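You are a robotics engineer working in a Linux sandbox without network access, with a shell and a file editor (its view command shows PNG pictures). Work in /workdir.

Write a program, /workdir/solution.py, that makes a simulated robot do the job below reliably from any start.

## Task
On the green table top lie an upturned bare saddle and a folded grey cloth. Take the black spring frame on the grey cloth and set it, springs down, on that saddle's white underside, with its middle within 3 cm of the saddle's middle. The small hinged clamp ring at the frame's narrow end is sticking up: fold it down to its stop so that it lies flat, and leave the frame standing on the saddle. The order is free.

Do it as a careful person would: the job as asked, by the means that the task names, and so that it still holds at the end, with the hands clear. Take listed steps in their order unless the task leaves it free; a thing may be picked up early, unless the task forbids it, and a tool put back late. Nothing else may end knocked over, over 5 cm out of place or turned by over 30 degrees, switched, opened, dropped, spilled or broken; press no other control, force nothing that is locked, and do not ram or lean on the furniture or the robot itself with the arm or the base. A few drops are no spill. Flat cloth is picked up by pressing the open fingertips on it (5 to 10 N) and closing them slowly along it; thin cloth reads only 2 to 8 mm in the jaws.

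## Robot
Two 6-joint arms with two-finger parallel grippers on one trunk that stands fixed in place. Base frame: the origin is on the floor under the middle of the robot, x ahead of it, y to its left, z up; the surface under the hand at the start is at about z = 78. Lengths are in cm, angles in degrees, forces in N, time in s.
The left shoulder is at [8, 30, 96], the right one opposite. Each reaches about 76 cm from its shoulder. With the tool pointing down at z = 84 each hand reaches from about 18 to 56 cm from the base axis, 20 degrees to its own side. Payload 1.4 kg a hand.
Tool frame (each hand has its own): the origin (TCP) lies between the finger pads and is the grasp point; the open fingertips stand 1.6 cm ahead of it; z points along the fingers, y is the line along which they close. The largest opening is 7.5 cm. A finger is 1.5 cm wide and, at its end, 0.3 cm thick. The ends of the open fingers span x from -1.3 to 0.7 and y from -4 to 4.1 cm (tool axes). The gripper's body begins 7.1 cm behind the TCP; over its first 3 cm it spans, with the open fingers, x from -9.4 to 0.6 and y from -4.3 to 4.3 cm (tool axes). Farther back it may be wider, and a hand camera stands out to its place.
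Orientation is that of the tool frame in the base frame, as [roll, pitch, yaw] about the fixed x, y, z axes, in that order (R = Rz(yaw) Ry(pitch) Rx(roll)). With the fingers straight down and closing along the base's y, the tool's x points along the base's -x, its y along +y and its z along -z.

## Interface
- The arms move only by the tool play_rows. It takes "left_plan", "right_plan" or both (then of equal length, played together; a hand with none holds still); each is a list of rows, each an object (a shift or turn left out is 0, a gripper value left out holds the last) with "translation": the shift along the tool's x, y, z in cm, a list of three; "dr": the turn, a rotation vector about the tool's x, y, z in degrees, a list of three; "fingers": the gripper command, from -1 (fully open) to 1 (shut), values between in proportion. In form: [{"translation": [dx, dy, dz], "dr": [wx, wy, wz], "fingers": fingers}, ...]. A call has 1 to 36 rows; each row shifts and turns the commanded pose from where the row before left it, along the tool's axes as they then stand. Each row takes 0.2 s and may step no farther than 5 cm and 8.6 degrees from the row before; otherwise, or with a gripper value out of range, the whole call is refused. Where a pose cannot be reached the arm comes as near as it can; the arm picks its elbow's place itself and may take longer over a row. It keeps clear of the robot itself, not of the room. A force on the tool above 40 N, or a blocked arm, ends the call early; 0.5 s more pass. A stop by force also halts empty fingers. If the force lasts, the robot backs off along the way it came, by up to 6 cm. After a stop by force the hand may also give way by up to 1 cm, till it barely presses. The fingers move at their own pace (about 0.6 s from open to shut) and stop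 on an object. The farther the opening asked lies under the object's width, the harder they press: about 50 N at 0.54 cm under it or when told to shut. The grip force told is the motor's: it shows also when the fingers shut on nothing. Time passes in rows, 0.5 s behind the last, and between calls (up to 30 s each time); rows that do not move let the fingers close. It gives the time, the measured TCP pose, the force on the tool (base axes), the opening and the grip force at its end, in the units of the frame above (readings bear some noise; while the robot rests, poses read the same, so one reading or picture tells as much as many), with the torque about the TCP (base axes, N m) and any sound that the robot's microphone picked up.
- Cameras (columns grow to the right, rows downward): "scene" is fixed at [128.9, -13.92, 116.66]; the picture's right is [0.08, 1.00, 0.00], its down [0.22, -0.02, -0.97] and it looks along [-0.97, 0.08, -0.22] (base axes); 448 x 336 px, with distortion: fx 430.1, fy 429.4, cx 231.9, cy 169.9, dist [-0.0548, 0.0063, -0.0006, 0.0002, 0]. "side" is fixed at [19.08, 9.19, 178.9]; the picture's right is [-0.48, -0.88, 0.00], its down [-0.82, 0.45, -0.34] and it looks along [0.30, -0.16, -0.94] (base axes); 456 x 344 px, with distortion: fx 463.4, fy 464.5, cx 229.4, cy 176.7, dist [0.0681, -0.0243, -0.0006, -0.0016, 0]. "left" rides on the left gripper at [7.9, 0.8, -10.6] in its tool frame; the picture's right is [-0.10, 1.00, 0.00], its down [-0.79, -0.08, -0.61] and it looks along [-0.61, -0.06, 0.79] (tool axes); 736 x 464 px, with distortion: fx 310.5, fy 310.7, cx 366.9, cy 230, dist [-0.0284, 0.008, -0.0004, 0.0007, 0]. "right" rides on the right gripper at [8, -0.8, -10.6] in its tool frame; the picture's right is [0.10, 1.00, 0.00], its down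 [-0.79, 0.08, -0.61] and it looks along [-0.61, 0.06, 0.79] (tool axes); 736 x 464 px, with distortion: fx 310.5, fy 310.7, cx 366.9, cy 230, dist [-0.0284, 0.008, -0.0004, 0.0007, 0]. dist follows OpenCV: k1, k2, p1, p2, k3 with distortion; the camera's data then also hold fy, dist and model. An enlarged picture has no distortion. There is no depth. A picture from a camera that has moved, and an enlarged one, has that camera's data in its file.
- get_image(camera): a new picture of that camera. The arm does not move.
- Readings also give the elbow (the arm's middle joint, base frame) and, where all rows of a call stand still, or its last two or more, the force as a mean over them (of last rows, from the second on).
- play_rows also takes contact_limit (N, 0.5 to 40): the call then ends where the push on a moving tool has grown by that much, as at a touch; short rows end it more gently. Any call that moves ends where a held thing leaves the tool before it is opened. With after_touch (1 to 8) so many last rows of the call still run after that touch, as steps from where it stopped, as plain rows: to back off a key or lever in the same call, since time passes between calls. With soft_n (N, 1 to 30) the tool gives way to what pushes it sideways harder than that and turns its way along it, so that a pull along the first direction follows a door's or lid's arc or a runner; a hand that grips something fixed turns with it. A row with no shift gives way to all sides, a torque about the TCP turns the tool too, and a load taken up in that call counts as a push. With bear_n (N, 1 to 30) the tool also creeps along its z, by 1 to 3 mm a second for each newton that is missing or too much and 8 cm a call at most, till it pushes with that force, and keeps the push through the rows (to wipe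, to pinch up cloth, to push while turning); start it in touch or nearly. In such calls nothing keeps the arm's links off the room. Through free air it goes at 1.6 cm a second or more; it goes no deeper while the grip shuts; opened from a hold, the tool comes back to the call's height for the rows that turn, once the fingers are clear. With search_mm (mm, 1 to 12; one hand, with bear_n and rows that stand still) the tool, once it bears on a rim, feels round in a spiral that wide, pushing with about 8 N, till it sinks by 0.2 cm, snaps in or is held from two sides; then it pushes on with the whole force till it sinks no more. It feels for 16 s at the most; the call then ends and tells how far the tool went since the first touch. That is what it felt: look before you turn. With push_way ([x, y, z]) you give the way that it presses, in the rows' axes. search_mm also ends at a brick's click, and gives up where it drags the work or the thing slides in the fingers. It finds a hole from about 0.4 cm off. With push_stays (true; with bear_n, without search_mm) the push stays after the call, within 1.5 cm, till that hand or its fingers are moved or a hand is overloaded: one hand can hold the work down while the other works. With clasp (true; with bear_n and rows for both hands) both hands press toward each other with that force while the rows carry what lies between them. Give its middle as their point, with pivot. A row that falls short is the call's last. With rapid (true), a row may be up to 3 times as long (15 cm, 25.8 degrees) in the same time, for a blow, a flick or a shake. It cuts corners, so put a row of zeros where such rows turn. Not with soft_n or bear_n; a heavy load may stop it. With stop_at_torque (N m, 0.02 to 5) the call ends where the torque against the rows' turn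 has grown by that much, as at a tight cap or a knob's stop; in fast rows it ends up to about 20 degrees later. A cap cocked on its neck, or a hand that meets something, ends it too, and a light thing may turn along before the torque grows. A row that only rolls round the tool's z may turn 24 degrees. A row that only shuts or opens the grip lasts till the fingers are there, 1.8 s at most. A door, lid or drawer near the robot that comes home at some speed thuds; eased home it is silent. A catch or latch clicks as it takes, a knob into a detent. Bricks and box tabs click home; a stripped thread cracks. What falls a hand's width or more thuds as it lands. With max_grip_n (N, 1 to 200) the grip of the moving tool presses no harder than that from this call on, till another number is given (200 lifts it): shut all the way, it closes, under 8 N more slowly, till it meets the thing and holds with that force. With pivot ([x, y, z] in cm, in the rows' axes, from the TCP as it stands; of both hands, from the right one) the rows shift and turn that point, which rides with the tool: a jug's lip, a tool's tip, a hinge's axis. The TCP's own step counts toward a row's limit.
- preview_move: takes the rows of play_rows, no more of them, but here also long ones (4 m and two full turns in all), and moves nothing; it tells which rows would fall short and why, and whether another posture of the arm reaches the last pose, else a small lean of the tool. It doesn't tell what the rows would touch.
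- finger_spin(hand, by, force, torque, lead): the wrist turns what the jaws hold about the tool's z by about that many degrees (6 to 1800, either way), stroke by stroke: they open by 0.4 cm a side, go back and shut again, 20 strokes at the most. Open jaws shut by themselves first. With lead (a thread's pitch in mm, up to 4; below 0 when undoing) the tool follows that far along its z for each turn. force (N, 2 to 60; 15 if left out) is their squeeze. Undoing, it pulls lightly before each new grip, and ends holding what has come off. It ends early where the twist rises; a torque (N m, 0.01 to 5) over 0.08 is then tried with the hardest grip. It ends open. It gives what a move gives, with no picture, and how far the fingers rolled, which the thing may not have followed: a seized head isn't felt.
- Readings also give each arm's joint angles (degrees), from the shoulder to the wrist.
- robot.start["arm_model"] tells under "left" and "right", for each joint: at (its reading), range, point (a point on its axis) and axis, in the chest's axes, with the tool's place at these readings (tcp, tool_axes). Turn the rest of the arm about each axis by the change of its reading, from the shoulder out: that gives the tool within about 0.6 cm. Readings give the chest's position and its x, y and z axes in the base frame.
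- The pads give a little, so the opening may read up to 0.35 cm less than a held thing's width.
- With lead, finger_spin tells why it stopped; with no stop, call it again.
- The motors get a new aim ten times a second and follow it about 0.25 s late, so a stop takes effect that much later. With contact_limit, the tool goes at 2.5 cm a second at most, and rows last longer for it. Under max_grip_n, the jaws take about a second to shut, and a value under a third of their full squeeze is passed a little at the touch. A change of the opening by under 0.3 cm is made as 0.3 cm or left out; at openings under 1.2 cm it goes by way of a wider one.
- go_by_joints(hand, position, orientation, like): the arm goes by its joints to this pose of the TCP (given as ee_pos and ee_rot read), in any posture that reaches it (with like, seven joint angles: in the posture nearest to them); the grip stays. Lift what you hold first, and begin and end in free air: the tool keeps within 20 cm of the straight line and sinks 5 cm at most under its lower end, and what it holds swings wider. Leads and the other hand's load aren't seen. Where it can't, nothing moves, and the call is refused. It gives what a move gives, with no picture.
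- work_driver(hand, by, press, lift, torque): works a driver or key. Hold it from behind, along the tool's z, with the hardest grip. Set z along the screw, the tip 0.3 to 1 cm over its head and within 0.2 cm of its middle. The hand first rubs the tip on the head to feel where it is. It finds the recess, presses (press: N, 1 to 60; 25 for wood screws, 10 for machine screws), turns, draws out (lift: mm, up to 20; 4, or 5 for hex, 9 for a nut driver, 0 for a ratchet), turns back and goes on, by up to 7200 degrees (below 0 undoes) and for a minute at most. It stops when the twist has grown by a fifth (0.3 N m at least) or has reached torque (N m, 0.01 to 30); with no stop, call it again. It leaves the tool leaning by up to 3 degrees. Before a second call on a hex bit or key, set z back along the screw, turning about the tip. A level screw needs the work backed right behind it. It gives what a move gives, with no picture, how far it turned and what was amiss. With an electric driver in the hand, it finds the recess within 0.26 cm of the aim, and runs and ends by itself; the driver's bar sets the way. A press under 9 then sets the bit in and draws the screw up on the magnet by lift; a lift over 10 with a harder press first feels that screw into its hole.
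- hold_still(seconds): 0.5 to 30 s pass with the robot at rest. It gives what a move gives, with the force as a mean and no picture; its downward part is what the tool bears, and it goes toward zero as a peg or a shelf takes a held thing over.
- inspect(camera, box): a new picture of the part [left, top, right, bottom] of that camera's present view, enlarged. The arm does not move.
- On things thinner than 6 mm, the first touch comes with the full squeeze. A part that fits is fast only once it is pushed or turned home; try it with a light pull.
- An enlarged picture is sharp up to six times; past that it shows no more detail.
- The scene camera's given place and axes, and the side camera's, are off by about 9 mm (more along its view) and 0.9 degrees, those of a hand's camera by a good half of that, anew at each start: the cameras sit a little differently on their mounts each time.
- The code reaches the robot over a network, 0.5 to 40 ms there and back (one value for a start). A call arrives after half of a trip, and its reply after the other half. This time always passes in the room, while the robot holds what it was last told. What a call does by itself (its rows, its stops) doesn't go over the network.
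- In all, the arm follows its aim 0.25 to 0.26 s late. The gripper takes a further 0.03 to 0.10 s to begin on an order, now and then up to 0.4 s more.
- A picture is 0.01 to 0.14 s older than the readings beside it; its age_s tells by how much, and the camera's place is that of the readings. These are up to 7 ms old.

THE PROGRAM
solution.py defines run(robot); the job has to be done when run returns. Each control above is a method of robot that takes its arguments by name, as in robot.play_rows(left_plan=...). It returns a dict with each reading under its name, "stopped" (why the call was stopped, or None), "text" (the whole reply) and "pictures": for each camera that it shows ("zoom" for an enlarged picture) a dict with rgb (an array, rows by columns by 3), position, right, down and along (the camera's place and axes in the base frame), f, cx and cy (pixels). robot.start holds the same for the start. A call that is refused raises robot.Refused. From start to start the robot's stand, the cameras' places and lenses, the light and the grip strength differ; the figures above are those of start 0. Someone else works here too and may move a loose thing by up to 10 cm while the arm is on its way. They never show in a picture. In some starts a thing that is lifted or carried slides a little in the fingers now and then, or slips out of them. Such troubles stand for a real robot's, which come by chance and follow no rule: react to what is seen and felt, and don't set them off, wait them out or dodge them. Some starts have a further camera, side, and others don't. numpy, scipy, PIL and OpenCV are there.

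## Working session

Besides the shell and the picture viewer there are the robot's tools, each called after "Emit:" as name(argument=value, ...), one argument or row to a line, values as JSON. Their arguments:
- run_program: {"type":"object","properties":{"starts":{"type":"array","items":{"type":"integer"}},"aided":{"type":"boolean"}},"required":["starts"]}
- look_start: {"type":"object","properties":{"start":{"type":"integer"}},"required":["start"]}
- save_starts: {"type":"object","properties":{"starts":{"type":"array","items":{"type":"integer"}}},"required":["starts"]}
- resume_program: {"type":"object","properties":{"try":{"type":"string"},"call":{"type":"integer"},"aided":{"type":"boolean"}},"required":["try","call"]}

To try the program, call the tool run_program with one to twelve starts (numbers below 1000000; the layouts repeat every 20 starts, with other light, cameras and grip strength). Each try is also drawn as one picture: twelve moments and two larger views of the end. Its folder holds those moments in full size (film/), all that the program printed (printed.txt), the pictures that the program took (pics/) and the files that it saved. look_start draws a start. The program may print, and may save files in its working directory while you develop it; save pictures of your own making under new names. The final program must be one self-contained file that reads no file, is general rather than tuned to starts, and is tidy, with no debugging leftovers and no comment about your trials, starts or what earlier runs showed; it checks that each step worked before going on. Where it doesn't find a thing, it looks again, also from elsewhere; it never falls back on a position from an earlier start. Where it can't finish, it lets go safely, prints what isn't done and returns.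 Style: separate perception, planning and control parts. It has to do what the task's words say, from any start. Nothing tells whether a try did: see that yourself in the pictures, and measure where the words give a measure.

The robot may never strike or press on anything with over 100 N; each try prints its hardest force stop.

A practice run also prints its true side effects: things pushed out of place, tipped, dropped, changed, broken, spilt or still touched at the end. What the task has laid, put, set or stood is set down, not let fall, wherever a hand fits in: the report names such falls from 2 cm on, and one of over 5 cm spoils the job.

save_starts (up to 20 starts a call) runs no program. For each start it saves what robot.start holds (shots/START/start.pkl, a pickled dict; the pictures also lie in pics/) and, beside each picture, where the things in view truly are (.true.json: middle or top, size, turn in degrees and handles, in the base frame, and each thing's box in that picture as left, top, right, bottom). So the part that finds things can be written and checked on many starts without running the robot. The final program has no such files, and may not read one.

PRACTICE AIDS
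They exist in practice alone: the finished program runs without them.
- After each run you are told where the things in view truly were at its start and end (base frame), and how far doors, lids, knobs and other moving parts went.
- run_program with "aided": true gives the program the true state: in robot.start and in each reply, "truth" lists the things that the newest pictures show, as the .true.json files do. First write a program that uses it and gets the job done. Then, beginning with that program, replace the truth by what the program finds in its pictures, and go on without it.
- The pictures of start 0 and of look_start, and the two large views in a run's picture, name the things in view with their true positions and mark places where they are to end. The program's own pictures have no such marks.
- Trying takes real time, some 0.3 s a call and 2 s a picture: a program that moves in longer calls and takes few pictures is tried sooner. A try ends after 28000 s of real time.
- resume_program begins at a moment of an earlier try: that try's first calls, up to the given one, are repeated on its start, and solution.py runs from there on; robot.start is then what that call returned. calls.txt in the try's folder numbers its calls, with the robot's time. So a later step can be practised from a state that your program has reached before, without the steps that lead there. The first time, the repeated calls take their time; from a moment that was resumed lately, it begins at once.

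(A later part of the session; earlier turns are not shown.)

```bash
cd /workdir && cat src/a_head.py src/d_scene.py src/f_control.py
```

```text
"""Fold the clamp ring of a saddle's spring frame flat and stand the frame on the upturned saddle.

Lengths are in cm, angles in degrees; a pose is a 4 x 4 matrix in the robot's base frame.
"""
from collections import namedtuple
from contextlib import suppress
from itertools import product

import cv2
import numpy as np
from scipy.ndimage import map_coordinates
from scipy.spatial.transform import Rotation

TABLE_Z = 78.0
HANDS = ("left", "right")


# ----------------------------------------------------------------------------------------------
# Geometry
# ----------------------------------------------------------------------------------------------

def make_pose(rotation=np.eye(3), position=(0, 0, 0)):
    pose = np.eye(4)
    pose[:3, :3], pose[:3, 3] = rotation, position
    return pose


def shift(x, y, z):
    return make_pose(position=(x, y, z))


def turn(axis, angle):
    return make_pose(Rotation.from_euler(axis, angle, degrees=True).as_matrix())


def inverse(pose):
    return make_pose(pose[:3, :3].T, -pose[:3, :3].T @ pose[:3, 3])


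def apply(pose, points):
    return np.asarray(points, float) @ pose[:3, :3].T + pose[:3, 3]


def difference(a, b):
    """Shift and rotation vector, in base axes, that take pose b to pose a."""
    rotation = Rotation.from_matrix(a[:3, :3] @ b[:3, :3].T).as_rotvec(degrees=True)
    return np.r_[a[:3, 3] - b[:3, 3], rotation]


def displaced(pose, change):
    """The pose after a shift and a turn about its own origin, as difference() gives them."""
    rotation = Rotation.from_rotvec(change[3:], degrees=True).as_matrix()
    return make_pose(rotation @ pose[:3, :3], pose[:3, 3] + change[:3])


def gap(a, b):
    """Distance and angle between two poses."""
    change = difference(a, b)
    return np.linalg.norm(change[:3]), np.linalg.norm(change[3:])


def heading(pose):
    return np.degrees(np.arctan2(pose[1, 0] - pose[0, 1], pose[0, 0] + pose[1, 1]))


def lean(pose):
    return np.degrees(np.arccos(np.clip(pose[2, 2], -1, 1)))


def level_at(pose, z):
    """The pose set upright at a height."""
    return shift(*pose[:2, 3], z) @ turn("z", heading(pose))


# ----------------------------------------------------------------------------------------------
# Perception: finding the parts
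# ----------------------------------------------------------------------------------------------

WORK_MIDDLE, WORK_HALF_WIDTH = (54, 0), (20, 40)
PAN_Z = TABLE_Z + PAN_HEIGHT
CLOTH_Z = TABLE_Z + 2.0
SURE_AFAR, SURE_NEAR = 0.6, 0.42  # the least worth of a fit that is believed
DISTANCE_SCALE = 0.982  # a fit puts the frame a little farther from the camera than it is


def variants(pose, yaws, heights):
    return [shift(0, 0, z) @ pose @ turn("z", yaw) for yaw in yaws for z in heights]


def frame_anywhere(view, heights):
    poses = variants(shift(*WORK_MIDDLE, 0), range(0, 360, 10), heights)
    return search_frame(view, poses, WORK_HALF_WIDTH, (3, 3, 1, 3, 3, 10))


def frame_around(view, guess, half_width, yaws=(-8, 0, 8)):
    return search_frame(view, variants(guess, yaws, (-2.5, 0, 2.5)), (half_width, half_width), (2, 2, 2, 6, 6, 6))


def saddle_anywhere(view):
    poses = variants(shift(*WORK_MIDDLE, PAN_Z), range(0, 360, 15), (0,))
    return search_saddle(view, poses, WORK_HALF_WIDTH, (3, 3, 1, 2, 2, 15))


def saddle_around(view, guess):
    return search_saddle(view, variants(guess, range(-30, 31, 10), (-3, 0, 3)), (13, 13), (3, 3, 2, 3, 3, 10))


def relative_pose(sightings, saddle):
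    """The frame's pose in the saddle's axes, from pictures that show both.

    The error in a camera's place drops out between two fits in the same picture. A picture
    counts little along its line of sight, so the lines of several are crossed.
    """
    to_saddle, estimates = saddle[:3, :3].T, []
    for camera, seen_frame, seen_saddle in sightings:
        sight = seen_frame.pose[:3, 3] - camera
        offset = camera + DISTANCE_SCALE * sight - seen_saddle.pose[:3, 3]
        pose = make_pose(seen_saddle.pose[:3, :3].T @ seen_frame.pose[:3, :3], to_saddle @ offset)
        estimates.append((worth(seen_frame) * worth(seen_saddle), pose, to_saddle @ sight))
    best = max(estimates, key=lambda estimate: estimate[0])[1]
    total, pull = np.zeros((6, 6)), np.zeros(6)
    for weight, pose, sight in estimates:
        if np.all(np.less(gap(pose, best), (6, 14))):
            firmness = np.eye(6)
            firmness[:3, :3] -= 0.97 * np.outer(sight, sight) / (sight @ sight)
            total += weight * firmness
            pull += weight * firmness @ difference(pose, best)
    return displaced(best, np.linalg.solve(total, pull))


def frame_and_saddle(views, frame_guesses, saddle_guess):
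    """The saddle's pose, and the frame's pose relative to it (None for what isn't seen)."""
    saddles, sightings = [], []
    for view in views:
        saddle = saddle_around(view, saddle_guess)
        if worth(saddle) >= SURE_NEAR:
            saddles.append(saddle)
            fits = (frame_around(view, guess, 7) for guess in frame_guesses)
            frame = next((fit for fit in fits if worth(fit) >= SURE_NEAR), None)
            if frame is not None:
                sightings.append((view.pose[:3, 3], frame, saddle))
    if not saddles:
        return None, None
    saddle = level_at(max(saddles, key=worth).pose, PAN_Z)
    return saddle, relative_pose(sightings, saddle) if sightings else None


def box_around(view, point, reach):
    """The part of a picture within reach (cm) of a point, or None if the point is out of view."""
    pixel, size = view.project(point)[0], np.array(view.grey.shape[::-1])
    if np.any(pixel < 0) or np.any(pixel > size):
        return None
    half = np.minimum(reach * view.scale_at(point) * np.array([1, 0.75]), size / 2)
    middle = np.clip(pixel, half, size - half)
    return [int(edge) for edge in (*(middle - half), *(middle + half))]


class FixedCameras:
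    """The cameras of the room, however many there are."""

    def __init__(self, robot):
        self.robot = robot
        self.first_views = {name: View(picture) for name, picture in robot.start["pictures"].items()
                            if name not in HANDS}

    def look(self):
        return [View(self.robot.get_image(camera=name)["pictures"][name]) for name in self.first_views]

    def look_at(self, point, reach):
        boxes = {name: box_around(view, point, reach) for name, view in self.first_views.items()}
        return [View(self.robot.inspect(camera=name, box=box)["pictures"]["zoom"])
                for name, box in boxes.items() if box]


# ----------------------------------------------------------------------------------------------
# Control: one hand
# ----------------------------------------------------------------------------------------------

OPEN, SHUT = -1.0, 1.0
TRAVEL_Z = 96.0
MOST_TRAIL = 5.5  # an arm that trails its command by much more is taken for blocked


class Setback(Exception):
    """A step didn't work out; the job goes on from a fresh look."""


class Hand:
    """One arm with its gripper and camera.

    The joints are soft, so the commanded pose (aim) is kept apart from the measured one. What the
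    camera sees is off by the same error as the arm's readings, so the two are used together.
    """

    def __init__(self, robot, name):
        self.robot, self.name = robot, name
        self.side = 1 if name == "left" else -1
        self.arm = Kinematics(robot.start, name)
        self.readings = robot.start
        self.aim, self.aim_is_known = self.pose, True
        self.fingers = OPEN
        self.given_mount = inverse(self.pose) @ View(robot.start["pictures"][name]).pose
        self.mount = Fit(self.given_mount, 0.4, 1.0)
        self.calibrate(robot.start["pictures"][name])

    @property
    def pose(self):
        rotation = Rotation.from_euler("xyz", self.readings[f"{self.name}_ee_rot"], degrees=True)
        return make_pose(rotation.as_matrix(), self.readings[f"{self.name}_ee_pos"])

    @property
    def trail(self):
        return difference(self.aim, self.pose)

    @property
    def opening(self):
        return self.readings[f"{self.name}_width"]

    @property
    def holds_frame(self):
        return self.fingers == SHUT and self.opening > 0.3

    def check_hold(self):
        if not self.holds_frame:
            raise Setback("the spring frame has left the fingers")

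    def play(self, rows):
        self.readings = self.robot.play_rows(**{f"{self.name}_plan": rows})

    def grip(self, fingers):
        self.play([{"fingers": fingers}])
        self.fingers = fingers

    def command(self, poses, step=3.5, angle=7.0):
        """Steps the commanded pose through poses."""
        aims = [self.aim]
        for pose in poses:
            aims += steps_between(aims[-1], pose, step, angle)
        for first in range(1, len(aims), 36):
            part = aims[first - 1:first + 36]
            rows = [inverse(before) @ after for before, after in zip(part, part[1:])]
            self.play([{"translation": row[:3, 3].tolist(),
                        "dr": Rotation.from_matrix(row[:3, :3]).as_rotvec(degrees=True).tolist()} for row in rows])
            self.aim = part[-1]
            if self.readings["stopped"] or "out of reach" in self.readings["text"]:
                reason = self.readings["stopped"] or f"the {self.name} hand fell short of a pose"
                self.take_stock()
                raise Setback(reason)

    def take_stock(self):
        """After a stop: lets the arm and the fingers come to rest, and reckons what is commanded now."""
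        self.readings = self.robot.hold_still(seconds=0.6)
        self.aim = displaced(self.pose, self.holds_frame * sag(self, self.pose))
        self.aim_is_known = False

    def follow(self, poses, step=3.5, angle=7.0):
        """Moves the tool through poses, allowing for how far it now trails its command."""
        self.command([displaced(pose, self.trail) for pose in poses], step, angle)

    def settle(self, pose, within=0.3):
        """Corrects what is left of the way to a pose; a loaded arm is slowed, as it tends to overshoot."""
        pace = 0.3 if self.holds_frame else 1.5
        for _ in range(3):
            change = difference(pose, self.pose)
            change[2] = min(change[2], max(0, MOST_TRAIL - self.trail[2]))
            if np.linalg.norm(change[:3]) < within and np.linalg.norm(change[3:]) < 6 * within:
                break
            self.command([displaced(self.aim, 0.8 * change)], pace, 2 * pace)

    def travel(self, pose):
        """Takes the empty hand to a pose high over the work; it rises and opens first."""
        there = np.all(np.less(gap(pose, self.aim), (1.5, 4)))
        rise = TRAVEL_Z - self.pose[2, 3]
        if rise > 2 and not there:
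            self.command([shift(0, 0, rise) @ self.pose])
        if self.fingers == SHUT:
            self.grip(OPEN)
        if not self.aim_is_known:
            self.renew_aim()
        if not there:
            self.command([pose])

    def renew_aim(self):
        """Commands the present pose outright, since a stop leaves the commanded one uncertain."""
        self.aim, self.aim_is_known = self.pose, True
        self.readings = self.robot.go_by_joints(
            hand=self.name, position=self.readings[f"{self.name}_ee_pos"],
            orientation=self.readings[f"{self.name}_ee_rot"], like=self.readings[f"{self.name}_joint angles"])

    def lower(self):
        """Lowers the held frame till what lies under it has all its weight."""
        for _ in range(8):
            height = self.pose[2, 3]
            self.command([shift(0, 0, -1) @ self.pose], 0.7, 2)
            if height - self.pose[2, 3] < 0.25 or not self.holds_frame:
                return
        raise Setback("the spring frame hasn't come to stand on anything")

    def back_off(self):
        """Lets go and draws the hand out of the frame, up and back; empty shut fingers stay shut."""
        if self.holds_frame:
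            self.grip(OPEN)
        ahead = self.pose[:2, 2] / max(np.linalg.norm(self.pose[:2, 2]), 0.3)
        self.command([shift(*(-back * ahead), up) @ self.pose for back, up in ((0.7, 3), (5, 7))], 1.5)

    def calibrate(self, picture):
        """Finds how the camera sits on the hand, unless an earlier picture showed that better."""
        view = View(picture)
        mount = camera_mount(view, view.pose @ inverse(self.given_mount), self.opening)
        if mount.score > self.mount.score:
            self.mount = mount

    def look(self):
        """A picture of this hand's camera, set right for how the camera sits, without the gripper."""
        picture = self.robot.get_image(camera=self.name)["pictures"][self.name]
        if self.mount.score < 0.7 and self.opening > 7:
            self.calibrate(picture)
        view = View(picture)
        tool = view.pose @ inverse(self.given_mount)
        view.pose = tool @ self.mount.pose
        hide_gripper(view, tool, self.opening)
        return view
```

```bash
cd /workdir && cat src/b_shapes.py src/c_vision.py
```

```text
# ----------------------------------------------------------------------------------------------
# Perception: the shapes of the parts
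# ----------------------------------------------------------------------------------------------
# The spring frame and the saddle have their origins in the middle of the plane where they meet,
# x toward the narrow end and z up.

CHEEK_SPAN = 6.0  # across the two plates that clamp the rails on either side of the hinge
HINGE = np.array([1.4, 0.0, 7.3])
RING_MIDDLE, RING_RADIUS, RING_HALF_DEPTH = 2.2, 1.46, 1.0
SPRINGS = ((-5.9, 5.5, 2.42), (-5.9, -5.5, -0.66), (5.95, 3.3, 3.32), (5.95, -3.3, 0.18))  # x, y, phase
PAN_HEIGHT, RIM_HEIGHT, RIM_INSET = 7.8, 0.8, 0.62
PAN_RADII = (12.7, 13.2, 11.7, 10.2, 9.5, 9.3, 9.4, 10.2, 10.8, 11.4, 11.8, 12.3,
             12.5, 12.1, 11.9, 11.5, 10.8, 9.8, 9.6, 9.3, 9.9, 10.5, 12.2, 13.0)

Shape = namedtuple("Shape", "wires solids")  # wires: (points, radius); solids: corners of convex pieces


def circle(radius, count=16):
    angles = np.linspace(0, 2 * np.pi, count, endpoint=False)
    return np.reshape(radius, (-1, 1)) * np.c_[np.cos(angles), np.sin(angles)]


def disc_stack(axis, middle, levels):
    """Corners of a convex turned part; levels holds (place along the axis, radius)."""
    return np.vstack([np.insert(circle(radius) + middle, axis, place, axis=1) for place, radius in levels])


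def coil(x, y, phase):
    turns = 4.82
    along = np.linspace(0, turns, 88)
    radius = np.interp(np.minimum(along, turns - along), (0.73, 1.54), (0.59, 2.1))
    angle = phase + 2 * np.pi * along
    height = np.interp(along, (1.22, turns - 1.22), (0.23, 5.74))
    return np.c_[x + radius * np.cos(angle), y + radius * np.sin(angle), height]


def resampled(corners, step=0.7):
    corners = np.asarray(corners, float)
    way = np.r_[0, np.cumsum(np.linalg.norm(np.diff(corners, axis=0), axis=1))]
    stops = np.linspace(0, way[-1], int(way[-1] / step) + 2)
    return np.stack([np.interp(stops, way, column) for column in corners.T], axis=1)


def frame_body():
    """The spring frame without its ring."""
    wires, solids = [], []
    for x, y, phase in SPRINGS:
        wires.append((coil(x, y, phase), 0.22))
        solids.append(disc_stack(2, (x, y), ((6.13, 1.0), (6.5, 1.0), (7.0, 0.35))))
        solids.append(disc_stack(2, (x, y), ((5.3, 0.65), (6.1, 0.65))))
    for side in (1, -1):
        rail = np.array([(-6.1, 5.33, 6.55), (-4.07, 2.44, 6.7), (-2.4, 2.27, 6.95),
                         (2.97, 2.22, 7.1), (5.05, 2.48, 6.4), (6.03, 2.51, 6.37)]) * (1, side, 1)
        wires.append((resampled(rail), 0.29))
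        wires.append((resampled([(-0.5, 2.3 * side, 7.25), (3.3, 2.3 * side, 7.25)]), 0.52))
        solids.append(disc_stack(1, HINGE[::2], ((1.41 * side, 1.34), (2.87 * side, 1.34))))
        solids.append(disc_stack(1, HINGE[::2], ((2.5 * side, 0.69), (3.89 * side, 0.69))))
    across = np.linspace(-1, 1, 15)
    wires.append((np.c_[-6.6 + 1.2 * across ** 2, 4.9 * across, np.full(15, 5.95)], 0.21))
    wires.append((resampled([(6.43, -3, 6.0), (6.43, 3, 6.0)]), 0.21))
    wires.append((resampled([HINGE - (0, 1.5, 0), HINGE + (0, 1.5, 0)]), 0.4))
    return Shape(wires, solids)


def ring_axes(angle):
    """The ring's place in the frame at a hinge angle (0 is flat): x runs from the hinge through the ring."""
    return shift(*HINGE) @ turn("y", -angle)


def ring_solids(angle):
    arc = np.linspace(-2.55, 2.55, 15)
    wall = np.c_[RING_MIDDLE + RING_RADIUS * np.cos(arc), RING_RADIUS * np.sin(arc)]
    wall = np.vstack([(-0.7, -0.93), wall, (-0.7, 0.93)])
    inner = wall + (np.array([RING_MIDDLE, 0]) - wall) * 0.11
    return [apply(ring_axes(angle), [(*corner, z) for corner in (*wall[i:i + 2], *inner[i:i + 2])
                                     for z in (-RING_HALF_DEPTH, RING_HALF_DEPTH)])
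            for i in range(len(wall) - 1)]


FRAME_BODY = frame_body()
PAN_EDGE = np.c_[circle(PAN_RADII, len(PAN_RADII)), np.zeros(len(PAN_RADII))]
RIM_EDGE = np.c_[circle(np.add(PAN_RADII, RIM_INSET), len(PAN_RADII)), np.full(len(PAN_RADII), RIM_HEIGHT)]
FINGER_SECTIONS = ((1.5, -0.4, 0.15), (-2.5, -3.9, 1.2), (-7.0, -7.8, 2.0))  # tool z, far edge's x, thickness
FINGER_NEAR_EDGE = 0.68


def finger_shape(opening):
    """Both fingers in the tool's axes."""
    return Shape([], [np.array([(x, side * (opening / 2 + y), z) for z, far, thick in FINGER_SECTIONS
                                for x in (far, FINGER_NEAR_EDGE) for y in (0, thick)]) for side in (1, -1)])


# ----------------------------------------------------------------------------------------------
# Perception: fitting the shapes to pictures
# ----------------------------------------------------------------------------------------------

Outline = namedtuple("Outline", "pixels normals depths")  # the normals point to the bright side
Fit = namedtuple("Fit", "pose score seen")  # share of the outline that has an edge, and that is in view
Ring = namedtuple("Ring", "angle lead")
NO_FIT = Fit(np.eye(4), 0.0, 0.0)


def worth(fit):
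    return fit.score * np.sqrt(fit.seen)


class View:
    """An undistorted picture with its camera."""

    def __init__(self, picture):
        self.pose = make_pose(
            Rotation.from_matrix(np.c_[picture["right"], picture["down"], picture["along"]]).as_matrix(),
            picture["position"])
        self.focal = np.array([picture["f"], picture.get("fy", picture["f"])], float)
        self.centre = np.array([picture["cx"], picture["cy"]], float)
        self.rgb = np.asarray(picture["rgb"])
        if picture.get("dist") is not None:
            lens = np.diag([*self.focal, 1.0])
            lens[:2, 2] = self.centre
            maps = cv2.initUndistortRectifyMap(lens, np.asarray(picture["dist"], float), None, lens,
                                               self.rgb.shape[1::-1], cv2.CV_32FC1)
            self.rgb = cv2.remap(self.rgb, *maps, cv2.INTER_LINEAR, borderMode=cv2.BORDER_REPLICATE)
        self.grey = cv2.cvtColor(self.rgb, cv2.COLOR_RGB2GRAY).astype(np.float32)
        self.tone = np.log(cv2.GaussianBlur(self.grey, (0, 0), 0.8) + 20)
        self.free = np.ones(self.grey.shape, np.uint8)

    def project(self, points):
        """Pixels and depths of points in the base frame."""
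        local = apply(inverse(self.pose), points)
        depth = np.maximum(local[..., 2], 0.5)
        return local[..., :2] / depth[..., None] * self.focal + self.centre, depth

    def rays(self, pixels):
        """Directions through pixels, scaled to depth 1."""
        local = np.c_[(np.atleast_2d(pixels) - self.centre) / self.focal, np.ones(len(np.atleast_2d(pixels)))]
        return local @ self.pose[:3, :3].T

    def on_level(self, pixels, z):
        rays = self.rays(pixels)
        return self.pose[:3, 3] + rays * ((z - self.pose[2, 3]) / np.minimum(rays[:, 2:], -1e-3))

    def scale_at(self, point):
        """Pixels per cm."""
        return self.focal[0] / max(self.project(point)[1], 5.0)

    def shows(self, pixels):
        height, width = self.free.shape
        columns, rows = np.round(pixels).astype(int).T
        inside = (columns > 2) & (columns < width - 3) & (rows > 2) & (rows < height - 3)
        return inside & (self.free[rows.clip(0, height - 1), columns.clip(0, width - 1)] > 0)

    def tone_at(self, pixels):
        return map_coordinates(self.tone, [pixels[..., 1], pixels[..., 0]], order=1, mode="nearest")


def subpixel(pixels):
    return np.round(np.clip(pixels, -5000, 5000) * 16).astype(np.int32)


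def depth_picture(view, pose, shape):
    """The shape drawn as the camera would see it: depth where it is, zero elsewhere."""
    pieces = []
    for points, radius in shape.wires:
        pixels, depth = view.project(apply(pose, points))
        run = np.gradient(pixels, axis=0)
        across = run[:, ::-1] * (1, -1) / (np.linalg.norm(run, axis=1, keepdims=True) + 1e-9)
        across *= (radius * view.focal[0] / depth)[:, None]
        one, other = subpixel(pixels + across), subpixel(pixels - across)
        pieces += zip(depth[1:], np.stack([one[:-1], one[1:], other[1:], other[:-1]], axis=1))
    for corners in shape.solids:
        pixels, depth = view.project(apply(pose, corners))
        pieces.append((depth.mean(), cv2.convexHull(subpixel(pixels))))
    picture = np.zeros(view.grey.shape, np.float32)
    for depth, polygon in sorted(pieces, key=lambda piece: -piece[0]):
        if depth > 2:
            cv2.fillConvexPoly(picture, polygon, float(depth), shift=4)
    return picture


def outline_of(depths, bright_outside=True, most=700):
    mask = (depths > 0).astype(np.uint8)
    rows, columns = np.nonzero(mask - cv2.erode(mask, cv2.getStructuringElement(cv2.MORPH_CROSS, (3, 3))))
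    keep = np.unique(np.linspace(0, len(rows) - 1, min(most, len(rows))).astype(int))
    rows, columns = rows[keep], columns[keep]
    soft = cv2.GaussianBlur(mask.astype(np.float32), (0, 0), 1.0)
    slope = np.stack([cv2.Sobel(soft, -1, *order)[rows, columns] for order in ((1, 0), (0, 1))], axis=1)
    size = np.linalg.norm(slope, axis=1)
    clear = size > 1.0
    normals = slope[clear] / size[clear, None] * (-1 if bright_outside else 1)
    return Outline(np.c_[columns, rows][clear].astype(float), normals, depths[rows, columns][clear])


def dark_outline(shape):
    return lambda view, pose: outline_of(depth_picture(view, pose, shape))


def pan_outline(view, pose):
    """Outline of as much of the saddle's white underside as its rim lets the camera see."""
    sectors = [np.array([a, b, 0.8 * b, 0.8 * a]) for a, b in zip(PAN_EDGE, np.roll(PAN_EDGE, 1, axis=0))]
    depths = depth_picture(view, pose, Shape([], sectors))
    middle = depth_picture(view, pose, Shape([], [0.85 * PAN_EDGE]))
    opening = np.zeros(depths.shape, np.uint8)
    cv2.fillPoly(opening, [subpixel(view.project(apply(pose, RIM_EDGE))[0])], 1, shift=4)
    return outline_of(np.where(depths > 0, depths, middle) * opening, bright_outside=False, most=300)


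def nearest_edges(view, outline, reach, contrast=0.1):
    """For each outline point: how far along its normal a dark-to-bright edge lies, and how clear it is."""
    steps = np.arange(-np.ceil(reach) - 2, np.ceil(reach) + 3)
    tones = view.tone_at(outline.pixels[:, None] + steps[:, None] * outline.normals[:, None])
    rise = tones[:, 2:] - tones[:, :-2]
    peak = (rise[:, 1:-1] >= rise[:, :-2]) & (rise[:, 1:-1] >= rise[:, 2:])
    merit = np.tanh(rise[:, 1:-1] / (3 * contrast)) * peak * np.exp(-0.7 * (steps[2:-2] / reach) ** 2)
    best, each = merit.argmax(axis=1), np.arange(len(merit))
    before, at, after = (rise[each, best + i] for i in range(3))
    offset = steps[best + 2] + np.clip(0.5 * (before - after) / np.minimum(before - 2 * at + after, -1e-6), -0.5, 0.5)
    found = outline.pixels + offset[:, None] * outline.normals
    tangents = outline.normals[:, ::-1] * (1, -1)
    skew = np.abs(view.tone_at(found + tangents) - view.tone_at(found - tangents))
    clarity = np.clip(at / contrast - 0.3, 0, 1) * peak[each, best] * (skew < 0.6 * at)
    return offset, clarity * view.shows(outline.pixels)


def agreement(view, outline, roughness=0.09, contrast=0.1):
    """For each outline point, from 0 to 1, whether the picture has its edge within roughness (cm)."""
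    tolerance = np.maximum(1.4, roughness * view.focal[0] / outline.depths)
    offset, clarity = nearest_edges(view, outline, 2 * np.median(tolerance), contrast)
    return clarity / (1 + (offset / tolerance) ** 4)


def fit_pose(view, outline_at, guess, doubt, reaches=(0.8, 0.6, 0.4, 0.3, 0.2, 0.15, 0.15), extent=None,
             roughness=0.09, contrast=0.1):
    """Moves a guessed pose till its outline lies on the picture's edges.

    doubt holds the guess's standard deviations in the order of difference(); reaches are the
    distances, in cm, over which edges are sought in each round; extent is a set of the shape's
    points by which to tell how much of it is in view.
    """
    pose, scale = guess, view.scale_at(guess[:3, 3])
    stiffness = np.diag(1 / np.square(np.asarray(doubt, float)))
    for reach in reaches:
        outline = outline_at(view, pose)
        if len(outline.pixels) < 30:
            return Fit(guess, 0.0, 0.0)
        reach = max(2.0, reach * scale)
        offset, clarity = nearest_edges(view, outline, reach, contrast)
        rays = view.rays(outline.pixels)
        arms = view.pose[:3, 3] + rays * outline.depths[:, None] - pose[:3, 3]
        slant = (outline.normals * (outline.pixels - view.centre)).sum(axis=1)
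        pull = np.c_[outline.normals * view.focal, -slant] @ view.pose[:3, :3].T / outline.depths[:, None]
        slopes = np.c_[pull, np.radians(np.cross(arms, pull))]
        change = np.zeros(6)
        for _ in range(5):
            weights = clarity / (1 + ((offset - slopes @ change) / (0.35 * reach)) ** 2) ** 2 / reach ** 2
            change = np.linalg.solve((slopes.T * weights) @ slopes + stiffness,
                                     (slopes.T * weights) @ offset + stiffness @ difference(guess, pose))
        pose = displaced(pose, change)
    outline = outline_at(view, pose)
    shown = view.shows(outline.pixels)
    if shown.sum() < 30:
        return Fit(guess, 0.0, 0.0)
    score = agreement(view, outline, roughness, contrast)[shown].mean()
    seen = shown.mean() if extent is None else view.shows(view.project(apply(pose, extent))[0]).mean()
    return Fit(pose, float(score), float(seen))


def wire_samples():
    """Points on the frame's wires and the wires' directions there."""
    thin = [points for points, radius in FRAME_BODY.wires if radius < 0.3]
    points = np.vstack(thin)
    runs = np.vstack([np.gradient(wire, axis=0) for wire in thin])
    lengths = np.linalg.norm(runs, axis=1)
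    chosen = np.searchsorted(np.cumsum(lengths), np.arange(0.5, lengths.sum(), 1.5))
    return points[chosen], runs[chosen] / lengths[chosen, None]


WIRE_POINTS, WIRE_RUNS = wire_samples()


def spread_out(view, cues, scale, slack):
    """Maps of a cue, one per direction, widened by slack (cm) and less what is usual around each pixel."""
    size = 2 * int(round(slack * scale)) + 1
    near = cv2.getStructuringElement(cv2.MORPH_ELLIPSE, (size, size))
    maps = np.array([cv2.dilate(cue, near) for cue in cues])
    maps -= 0.7 * cv2.blur(maps.mean(axis=0), (int(3 * scale) + 1,) * 2)
    return np.pad(maps * view.free, ((0, 0), (1, 1), (1, 1)))


def wire_cues(view, scale):
    """For 8 directions over half a turn, how much each pixel looks like a dark wire."""
    tone = cv2.GaussianBlur(view.tone, (0, 0), max(0.3, 0.1 * scale))

    def moved(picture, x, y):
        return cv2.warpAffine(picture, np.float32([[1, 0, x], [0, 1, y]]), picture.shape[::-1],
                              borderMode=cv2.BORDER_REPLICATE)

    ridges = []
    for x, y in circle(max(2.0, 0.42 * scale), 16)[:8]:
        line = (tone + moved(tone, 0.7 * x, 0.7 * y) + moved(tone, -0.7 * x, -0.7 * y)) / 3
        ridges.append(np.maximum(np.minimum(moved(line, -y, x), moved(line, y, -x)) - line, 0))
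    ridges = np.array(ridges)
    return np.tanh(ridges / 0.2) * (ridges >= 0.7 * ridges.max(axis=0))


def edge_cues(view):
    """For 16 directions over a full turn, how much each pixel looks like a step from dark to bright."""
    down, right = np.gradient(view.tone)
    size = np.hypot(right, down)
    return [np.tanh(size / 0.1) * (right * x + down * y > 0.94 * size) for x, y in circle(1).astype(np.float32)]


def votes_for(view, maps, points, directions, shifts):
    """How well points with their directions in the picture match the maps under each of many shifts."""
    layer = np.round(np.arctan2(directions[:, 1], directions[:, 0]) * 8 / np.pi).astype(np.int32) % len(maps)
    local = apply(inverse(view.pose), points).astype(np.float32)
    moves = (shifts @ view.pose[:3, :3]).astype(np.float32)
    near = 1 / np.maximum(local[:, 2] + moves[:, 2:], 1)
    columns, rows = (((local[:, i] + moves[:, i:i + 1]) * near * np.float32(view.focal[i])
                      + np.float32(view.centre[i] + 1.5)).clip(0, maps.shape[2 - i] - 1).astype(np.int32)
                     for i in (0, 1))
    return maps[layer, rows, columns].mean(axis=1)


def wire_votes(view, maps, pose, shifts):
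    points = apply(pose, WIRE_POINTS)
    middle = points + shifts.mean(axis=0)
    runs = view.project(middle + 0.1 * WIRE_RUNS @ pose[:3, :3].T)[0] - view.project(middle)[0]
    return votes_for(view, maps, points, runs, shifts)


def grid(*spans):
    """All points of a regular grid; each span is (half width, step)."""
    axes = [np.arange(-round(half / step), round(half / step) + 1) * step for half, step in spans]
    return np.stack(np.meshgrid(*axes, indexing="ij"), axis=-1).reshape(-1, len(spans))


def best_leads(leads, count):
    """The poses with the most votes, leaving out those that nearly repeat a better one."""
    chosen = []
    for _, pose in sorted(leads, key=lambda lead: -lead[0]):
        if len(chosen) < count and all(np.any(np.greater(gap(pose, other), (1.0, 8))) for other in chosen):
            chosen.append(pose)
    return chosen


def search_frame(view, poses, half_width, doubt, tries=4):
    """Seeks the spring frame at the given poses, each shifted sideways by up to half_width (x, y)."""
    scale = view.scale_at(poses[0][:3, 3])
    cues = wire_cues(view, scale)
    coarse, fine = spread_out(view, cues, scale, 0.45), spread_out(view, cues, scale, 0.15)
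    shifts = grid((half_width[0], 0.7), (half_width[1], 0.7), (0, 1))
    leads = []
    for pose in poses:
        for part in np.array_split(shifts, len(shifts) // 1200 + 1):
            votes = wire_votes(view, coarse, pose, part)
            leads.append((votes.max(), shift(*part[votes.argmax()]) @ pose))
    nudges = grid((0.9, 0.3), (0.9, 0.3), (1.5, 1.5)) @ view.pose[:3, :3].T
    closer = []
    for pose in best_leads(leads, 5 * tries):
        about = pose @ shift(0, 0, 4)
        options = [displaced(about, np.r_[0, 0, 0, twist]) @ shift(0, 0, -4) for twist in grid((4, 4), (4, 4), (4, 4))]
        votes = np.array([wire_votes(view, fine, option, nudges) for option in options])
        option, nudge = np.unravel_index(votes.argmax(), votes.shape)
        closer.append((votes.max(), shift(*nudges[nudge]) @ options[option]))
    fits = [track_frame(view, pose, doubt) for pose in best_leads(closer, tries)]
    return max(fits, key=worth)


def search_saddle(view, poses, half_width, doubt, tries=4):
    """Seeks a white pan in a black rim at the given poses, each shifted sideways by up to half_width."""
    shifts = grid((half_width[0], 0.8), (half_width[1], 0.8), (0, 1))
    height, width = view.tone.shape

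    def tones(points):
        pixels = view.project(points + shifts[:, None])[0]
        columns, rows = np.round(pixels).astype(int).transpose(2, 0, 1)
        inside = (columns >= 0) & (columns < width) & (rows >= 0) & (rows < height)
        return np.where(inside, view.tone[rows.clip(0, height - 1), columns.clip(0, width - 1)], np.nan)

    leads = []
    for pose in poses:
        contrast = tones(apply(pose, 0.84 * PAN_EDGE)) - tones(apply(pose, RIM_EDGE * (1.02, 1.02, 0.8)))
        votes = np.nan_to_num(np.clip(contrast - 0.3, 0, 1)).mean(axis=1)
        leads.append((votes.max(), shift(*shifts[votes.argmax()]) @ pose))
    fits = [track_saddle(view, pose, doubt) for pose in best_leads(leads, tries)]
    return max(fits, key=worth)


def track_saddle(view, guess, doubt):
    return fit_pose(view, pan_outline, guess, doubt, reaches=(1.5, 1.2, 1.0, 0.8, 0.6, 0.5, 0.5),
                    extent=PAN_EDGE, roughness=0.22, contrast=0.25)


def track_frame(view, guess, doubt):
    return fit_pose(view, dark_outline(FRAME_BODY), guess, doubt, extent=WIRE_POINTS)


def refind(view, shape, guesses, half_widths, doubt, scale):
    """Seeks a dark shape's outline close around some guesses; this also works from very near."""
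    maps = spread_out(view, edge_cues(view), scale, 0.14)
    shifts = grid(*((half_width, 0.25) for half_width in half_widths))
    leads = []
    for pose in guesses:
        outline = outline_of(depth_picture(view, pose, shape), most=400)
        if len(outline.pixels) >= 30:
            points = view.pose[:3, 3] + view.rays(outline.pixels) * outline.depths[:, None]
            votes = votes_for(view, maps, points, outline.normals, shifts)
            leads += [(votes[i], shift(*shifts[i]) @ pose) for i in np.argsort(-votes)[:60]]
    fits = [fit_pose(view, dark_outline(shape), pose, doubt, reaches=(0.4, 0.3, 0.3, 0.2, 0.15, 0.15))
            for pose in best_leads(leads, 3)]
    return max(fits, key=lambda fit: fit.score, default=NO_FIT)


def refind_frame(view, guess):
    return refind(view, FRAME_BODY, [guess @ turn("z", yaw) for yaw in (-4, 0, 4)], (2, 2, 1.25),
                  (1, 1, 1, 3, 3, 3), view.scale_at(apply(guess, HINGE)))


def camera_mount(view, tool, opening):
    """The hand camera's true place in the tool's axes, found from the fingertips that it sees."""
    last_row = view.project(apply(tool, (FINGER_NEAR_EDGE, 0, -3.0)))[0][1]
    view.free[int(last_row):] = 0
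    fit = refind(view, finger_shape(opening), [tool], (2, 2, 2), (0.5, 0.5, 0.5, 0.15, 0.15, 0.15),
                 view.scale_at(tool[:3, 3]))
    return Fit(inverse(fit.pose) @ view.pose, fit.score, fit.seen)


def hide_gripper(view, tool, opening):
    """Takes the camera's own gripper out of the part of the picture that counts."""
    body = np.array([(x, y, -7.0) for x in (-9.4, 1.0) for y in (-6.5, 6.5)] + [(1.0, y, -10.5) for y in (-6.5, 6.5)])
    covered = depth_picture(view, tool, Shape([], finger_shape(opening).solids + [body])) > 0
    view.free[cv2.dilate(covered.astype(np.uint8), np.ones((7, 7))) > 0] = 0


def ring_angle_in(view, pose):
    """The hinge angle that the picture bears out best, and its lead over angles well away from it."""
    angles = np.r_[-9:15:1.5, 15:106:3]
    body = (depth_picture(view, pose, FRAME_BODY) > 0).astype(np.uint8)
    open_air = cv2.dilate(body, np.ones((3, 3))) == 0
    votes = np.zeros(len(angles))
    for i, angle in enumerate(angles):
        outline = outline_of(depth_picture(view, pose, Shape([], ring_solids(angle))), most=2000)
        if len(outline.pixels):
            columns, rows = outline.pixels.astype(int).T
            counts = open_air[rows, columns] & view.shows(outline.pixels)
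            votes[i] = (agreement(view, outline)[counts] - 0.35).sum() / view.scale_at(apply(pose, HINGE))
    best = votes.argmax()
    return Ring(float(angles[best]), float(votes[best] - votes[np.abs(angles - angles[best]) > 10].max()))
```

```bash
cd /workdir && cat src/e_plan.py; cat dev/wrap.py; cat dev/sum.py; cat dev/carry.sh; ls runs | tail -20
```

```text
# ----------------------------------------------------------------------------------------------
# Planning
# ----------------------------------------------------------------------------------------------

TOOL_DOWN = make_pose(np.diag([-1.0, 1.0, -1.0]))


def tool_axes(yaw, tilt):
    """The tool pointing down, then tilted forward, then turned about the vertical."""
    return turn("z", yaw) @ turn("y", -tilt) @ TOOL_DOWN


class Kinematics:
    """One arm's joints, to tell beforehand which poses it reaches."""

    def __init__(self, start, hand):
        model = start["arm_model"][hand]
        chest = make_pose(np.array(start["chest axes"], float).T, start["chest position"])
        axes = np.array(model["axis"], float) @ chest[:3, :3].T
        real = np.linalg.norm(axes, axis=1) > 0.5
        self.axes = axes[real] / np.linalg.norm(axes[real], axis=1, keepdims=True)
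        self.points = apply(chest, model["point"])[real]
        self.rest = np.array(model["at"], float)[real]
        self.limits = np.array(model["range"], float)[real]
        self.tool = chest @ make_pose(Rotation.from_matrix(np.array(model["tool_axes"]).T).as_matrix(), model["tcp"])

    def bearing(self, point):
        """Direction from the shoulder to a point, seen from above."""
        x, y = (np.asarray(point) - self.points[0])[:2]
        return np.degrees(np.arctan2(y, x))

    def forward(self, angles):
        """The tool's pose, and each joint's point and axis."""
        chain, points, axes = np.eye(4), [], []
        for point, axis, angle in zip(self.points, self.axes, np.radians(angles - self.rest)):
            points.append(apply(chain, point))
            axes.append(chain[:3, :3] @ axis)
            rotation = cv2.Rodrigues(axis * angle)[0]
            chain = chain @ make_pose(rotation, point - rotation @ point)
        return chain @ self.tool, np.array(points), np.array(axes)

    def margin(self, pose):
        """Degrees left to the nearest joint limit at a pose; negative if the arm can't get there."""
        angles, lever = self.rest.copy(), 15.0
        for _ in range(40):
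            tool, points, axes = self.forward(angles)
            error = np.r_[pose[:3, 3] - tool[:3, 3], lever * cv2.Rodrigues(pose[:3, :3] @ tool[:3, :3].T)[0].ravel()]
            if np.linalg.norm(error) < 0.05:
                return float(np.min([angles - self.limits[:, 0], self.limits[:, 1] - angles]))
            slopes = np.vstack([np.cross(axes, tool[:3, 3] - points).T, lever * axes.T])
            step = np.linalg.solve(slopes.T @ slopes + 0.5 * np.eye(6), slopes.T @ error)
            angles = np.clip(angles + np.degrees(step * min(1, 0.4 / np.abs(step).max())), *self.limits.T)
        return -float(np.linalg.norm(error))


def steps_between(start, end, step, angle):
    """Evenly spaced poses after start, up to end."""
    change = difference(end, start)
    count = int(np.ceil(max(1, np.linalg.norm(change[:3]) / step, np.linalg.norm(change[3:]) / angle)))
    return [displaced(start, change * (i + 1) / count) for i in range(count)]


def viewpoints(hand, target, distance, azimuths, elevations):
    """Tool poses in reach from which the hand's camera sees the target clear of the fingers."""
    mount, sight = hand.mount.pose, np.radians(20)
    line = mount[:3, :3] @ (0, -np.sin(sight), np.cos(sight))
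    off_tool = np.degrees(np.arctan2(-line[0], line[2]))
    for azimuth, elevation in product(azimuths, elevations):
        axes = tool_axes(azimuth, 90 - elevation - off_tool)
        pose = shift(*(target - axes[:3, :3] @ (mount[:3, 3] + distance * line))) @ axes
        if hand.arm.margin(pose) > 4:
            yield pose


def table_viewpoint(hand, y):
    """Where a hand looks over one half of the table; None if it can't."""
    return next(viewpoints(hand, np.array([WORK_MIDDLE[0], y, CLOTH_Z]), 42, (-30 * hand.side, 0), (38, 32)), None)


def frame_viewpoint(hand, frame, offsets):
    """Where a hand looks at the frame, from the first of some directions that it can; None if from none."""
    middle = apply(frame, (0, 0, 4))
    azimuths = [heading(frame) + offset for offset in offsets] + [hand.arm.bearing(middle)]
    return next(viewpoints(hand, middle, 28, azimuths, (37, 30)), None)


def saddle_viewpoint(hand, saddle, other_tool):
    """Where a hand watches the saddle from its own side, out of the other hand's way; None if nowhere."""
    other_hand = apply(other_tool, [(0, 0, -back) for back in (0, 12, 24)])
    azimuths = [-hand.side * azimuth for azimuth in (45, 35, 25, 10)]
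    posts = viewpoints(hand, apply(saddle, (0, 0, 4)), 42, azimuths, (33, 27))
    return next((post for post in posts if np.linalg.norm(other_hand - post[:3, 3], axis=1).min() > 18), None)


def parking_place(hand):
    return shift(35, 38 * hand.side, 98) @ tool_axes(0, 10)


def sag(hand, pose):
    """How far a command has to lead the tool, near a pose, to bear the frame's weight."""
    bearing = np.radians(hand.arm.bearing(pose[:3, 3]))
    x, y = np.cos(bearing), np.sin(bearing)
    return np.array([1.6 * x, 1.6 * y, 3.5, 6.5 * y, -6.5 * x, 0])


class FoldPlan:
    """Poses of the shut fingers, in the frame's axes, that fold the ring.

    A steep ring is pushed over with the fingertips in its hole. That loses its lever toward the
    end, so the last part is pressed down with the fingers' underside on the ring's far edge.
    """

    STEEP = 42

    def __init__(self, yaw):
        self.axes = tool_axes(yaw, 47)

    def behind(self, angle, distance):
        return shift(*apply(ring_axes(angle), (2.7, 0, distance))) @ self.axes @ shift(-0.15, 0, -1.5)

    def over(self, angle, overlap, height):
        edge = apply(ring_axes(angle), (RING_MIDDLE + RING_RADIUS, 0, RING_HALF_DEPTH)) + (0, 0, height)
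        return shift(*edge) @ self.axes @ shift(-FINGER_NEAR_EDGE, 0, overlap - 1.5)

    def ready(self, angle):
        return self.behind(angle, 3.4) if angle > self.STEEP else self.over(angle, 0.7, 2.6)

    def push(self, angle, tries):
        """An arc about the hinge; it runs on farther with each try that has failed."""
        return [shift(0.5 * tries * part, 0, 0) @ self.behind(angle + (12 - angle) * part, 0.5)
                for part in np.linspace(0, 1, 6)]

    def press(self, angle):
        return [self.over(angle, 0.8, 0.2), self.over(0, 1.2, -1)]


def plan_fold(hands, frame):
    """The hand that folds the ring, and its plan; None if the ring is out of reach."""
    for yaw in (0, 15, -15, 30, -30):
        plan = FoldPlan(yaw)
        poses = [frame @ pose for pose in (plan.ready(80), plan.ready(0), plan.over(0, 1.2, 0))]
        margins = [min(map(hand.arm.margin, poses)) for hand in hands]
        if max(margins) > 4:
            return hands[int(np.argmax(margins))], plan
    return None


# The saddle's studs have the springs' pattern. Turned a little, the springs stand between them.
SEATS = (shift(-0.3, -0.2, 0) @ turn("z", -27), shift(-0.3, 0.2, 0) @ turn("z", 27))
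# The fingertips take the cheeks just short of the hinge's nuts, which is near the frame's centre of mass.
GRASPS = [shift(HINGE[0] - 2.3, 0, HINGE[2] - 0.1) @ tool_axes(0, tilt) for tilt in (58, 63, 68, 50)]
APPROACH = (shift(-7.3, 0, 5.8), shift(-3.5, 0, 2.3))
HOVER_Z = PAN_Z + 5.0  # a frame carried at this height clears the saddle's rim
LEAST_MARGIN, AMPLE_MARGIN = 15, 45  # at the joints' limits; a loaded arm is unsteady when nearly straight

CarryPlan = namedtuple("CarryPlan", "hand grasp place")  # the tool on the frame, the frame where it is put


def lowest_point(frame):
    return apply(frame, WIRE_POINTS)[:, 2].min()


def standing(frame):
    """A hand's view of the standing frame, set right by what it must stand on."""
    return frame if lean(frame) > 8 else level_at(frame, PAN_Z if frame[2, 3] > CLOTH_Z + 3 else CLOTH_Z)


def keeps_clear(hand, tool, saddle):
    """Whether the hand's camera and the lower corners of its body keep off the saddle and the table."""
    points = apply(tool, [hand.mount.pose[:3, 3], (1, 5, -7), (1, -5, -7)])
    x, y, z = apply(inverse(saddle), points).T
    return np.all((points[:, 2] > TABLE_Z + 3) & ((z > RIM_HEIGHT + 2.2) | (np.hypot(x / 18, y / 15.5) > 1)))


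def best_carry(hands, frame, places, saddle):
    """The hand, grasp and place with the most room at the joints' limits; None if nothing is in reach."""
    best, most = None, LEAST_MARGIN
    for grasp, hand, place in product(GRASPS, hands, places):
        if most < AMPLE_MARGIN and all(keeps_clear(hand, end @ grasp, saddle) for end in (frame, place)):
            poses = [end @ grasp for end in (frame, frame @ APPROACH[0], place)]
            loaded = [level_at(end, HOVER_Z) @ grasp for end in (frame, place)]
            margin = min(map(hand.arm.margin, poses + [displaced(pose, sag(hand, pose)) for pose in loaded]))
            if margin > most:
                best, most = CarryPlan(hand, grasp, place), margin
    return best


def plan_carry(hands, frame, saddle):
    return best_carry(hands, frame, [saddle @ seat for seat in SEATS], saddle)


def plan_relay(hands, frame, saddle, free_place):
    """A carry to a free place, with the frame turned so that a hand can take it on to the saddle."""
    stops = [free_place @ turn("z", yaw) for yaw in (0, 40, -40)]
    return best_carry(hands, frame, [stop for stop in stops if plan_carry(hands, stop, saddle)], saddle)




# ---- dev wrap
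import pickle as _pk, time as _tm, traceback as _tb
np.set_printoptions(precision=2,suppress=True,linewidth=200)
_out=[None]; _st={}
def _pr(*a): print(*a,file=_out[0],flush=True)
class _Log:
    def __init__(s,robot): s._r=robot; s.start=robot.start; s.Refused=robot.Refused; s.log=[('start',{},robot.start)]
    def __getattr__(s,n):
        f=getattr(s._r,n)
        def g(**kw):
            r=f(**kw); s.log.append((n,kw,r))
            if n=='play_rows':
                h='left' if 'left_plan' in kw else 'right'
                _pr(f"   #{len(s.log)-1} t={r['t']} {h[0]} {len(kw[h+'_plan'])} rows -> {r[h+'_ee_pos']} w={r[h+'_width']}",r['stopped'] or '', 'SHORT' if 'out of reach' in r['text'] else '', r.get('sound',''))
            else:
                o=''
                if 'truth' in r:
                    th=r['truth']; th=th['things'] if isinstance(th,dict) else th
                    for t in th:
                        if t['name'] in('spring frame','seat post clamp','bicycle saddle','folded cleaning cloth') and t['centre'][0]<78 and abs(t['centre'][1])<45:
                            v=t.get('now') if 'now' in t else (t['centre'],t.get('yaw'),t.get('tilt'))
                            if _st.get(t['name'])!=v: o+=f" TRUE {t['name'][:6]} {v}"
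                            _st[t['name']]=v
                _pr(f"   #{len(s.log)-1} {n} {kw.get('camera','')}{o}")
            return r
        return g
def _fmt(x):
    if isinstance(x,Fit): return f'Fit({x.score:.2f} seen {x.seen:.2f} {_fmt(x.pose)})'
    if isinstance(x,Ring): return f'Ring({x.angle} {x.lead:.1f})'
    if isinstance(x,np.ndarray) and x.shape==(4,4): return f'{x[:3,3]} hd {heading(x):.1f} lean {lean(x):.1f}'
    if isinstance(x,Hand): return x.name
    if isinstance(x,CarryPlan): return f'{x.hand.name} tilt {180-lean(x.grasp):.0f} place hd {heading(x.place):.0f}'
    if isinstance(x,tuple): return '('+', '.join(map(_fmt,x))+')'
    if isinstance(x,(FoldPlan,View)): return ''
    return str(x)
def _spy(n):
    f=globals()[n]
    def g(*a,**k):
        t=_tm.process_time(); r=f(*a,**k); _pr(f'  {n}: {_fmt(r)} [{_tm.process_time()-t:.1f}s]'); return r
    globals()[n]=g
for _n in 'frame_anywhere frame_around saddle_anywhere saddle_around refind_frame ring_angle_in frame_and_saddle plan_carry plan_relay plan_fold camera_mount'.split(): _spy(_n)
def _spym(n):
    f=getattr(Job,n)
    def g(*a,**k):
        _pr(n.upper())
        try: return f(*a,**k)
        except Setback as e: _pr('SETBACK',n,e); raise
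    setattr(Job,n,g)
for _n in [n for n,v in vars(Job).items() if callable(v) and n not in('other','__init__','all_views','work')]: _spym(_n)
_cmd=Hand.command
def _c(s,*a,**k):
    _cmd(s,*a,**k); _pr('        trail',difference(s.aim,s.pose))
Hand.command=_c
_run=run
def run(robot):
    w=_Log(robot); _out[0]=open('log.txt','w')
    try: _run(w)
    except BaseException: _pr(_tb.format_exc()); raise
    finally: _pk.dump(w.log,open('log.pkl','wb'))
import sys,glob,re
for d in sorted(glob.glob(f'/workdir/runs/{sys.argv[1]}_*')):
    t=open(d+'/log.txt').read(); o=[]
    for l in t.split('\n'):
        m=re.search(r'Ring\((\S+) (\S+)\)',l)
        if m: o.append(f'r{float(m[1]):g}/{m[2]}')
        m=re.search(r'TRUE seat p (\S+)',l)
        if m: o.append(f'T{m[1]}')
        if l.startswith('SETBACK work') or l.startswith('SETBACK advance') or l.startswith('SETBACK survey'): o.append('['+re.sub(r'stopped in row|the commanded.*|.left hand.','',l[16:])+']')
        if l=='PICK_UP': o.append('PICK')
        m=re.search(r'frame_and_saddle: .*, (\[.*)\) \[',l)
        if m: o.append('rel('+','.join(f'{float(x):.1f}' for x in re.findall(r'-?[0-9]+\.[0-9]*',m[1]))+')')
        if 'frame_and_saddle' in l and 'None' in l: o.append('relNone')
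        if 'Traceback' in l: o.append('CRASH')
    print(d.split('/')[-1],' '.join(o))
cut -c1-${3:-140} runs/$1/log.txt | sed -n '/^PICK_UP/,$p' | grep -v "${2:-around}\|^COMPARE\|FIND_HOLD\|inspect side\|camera_mount\|^PARK\|WATCH\|^EXAMINE\|ring_angle" | awk '/trail/{gsub(/ +/," "); printf "%s",$0; next}{printf "\n%s",$0}' | sed 's/  */ /g'
024_start49
025_start50
025_start51
025_start52
026_start100
026_start101
026_start102
026_start103
026_start104
026_start105
026_start106
026_start107
026_start108
026_start109
026_start110
026_start111
027_start103
027_start105
027_start106
027_start111
```

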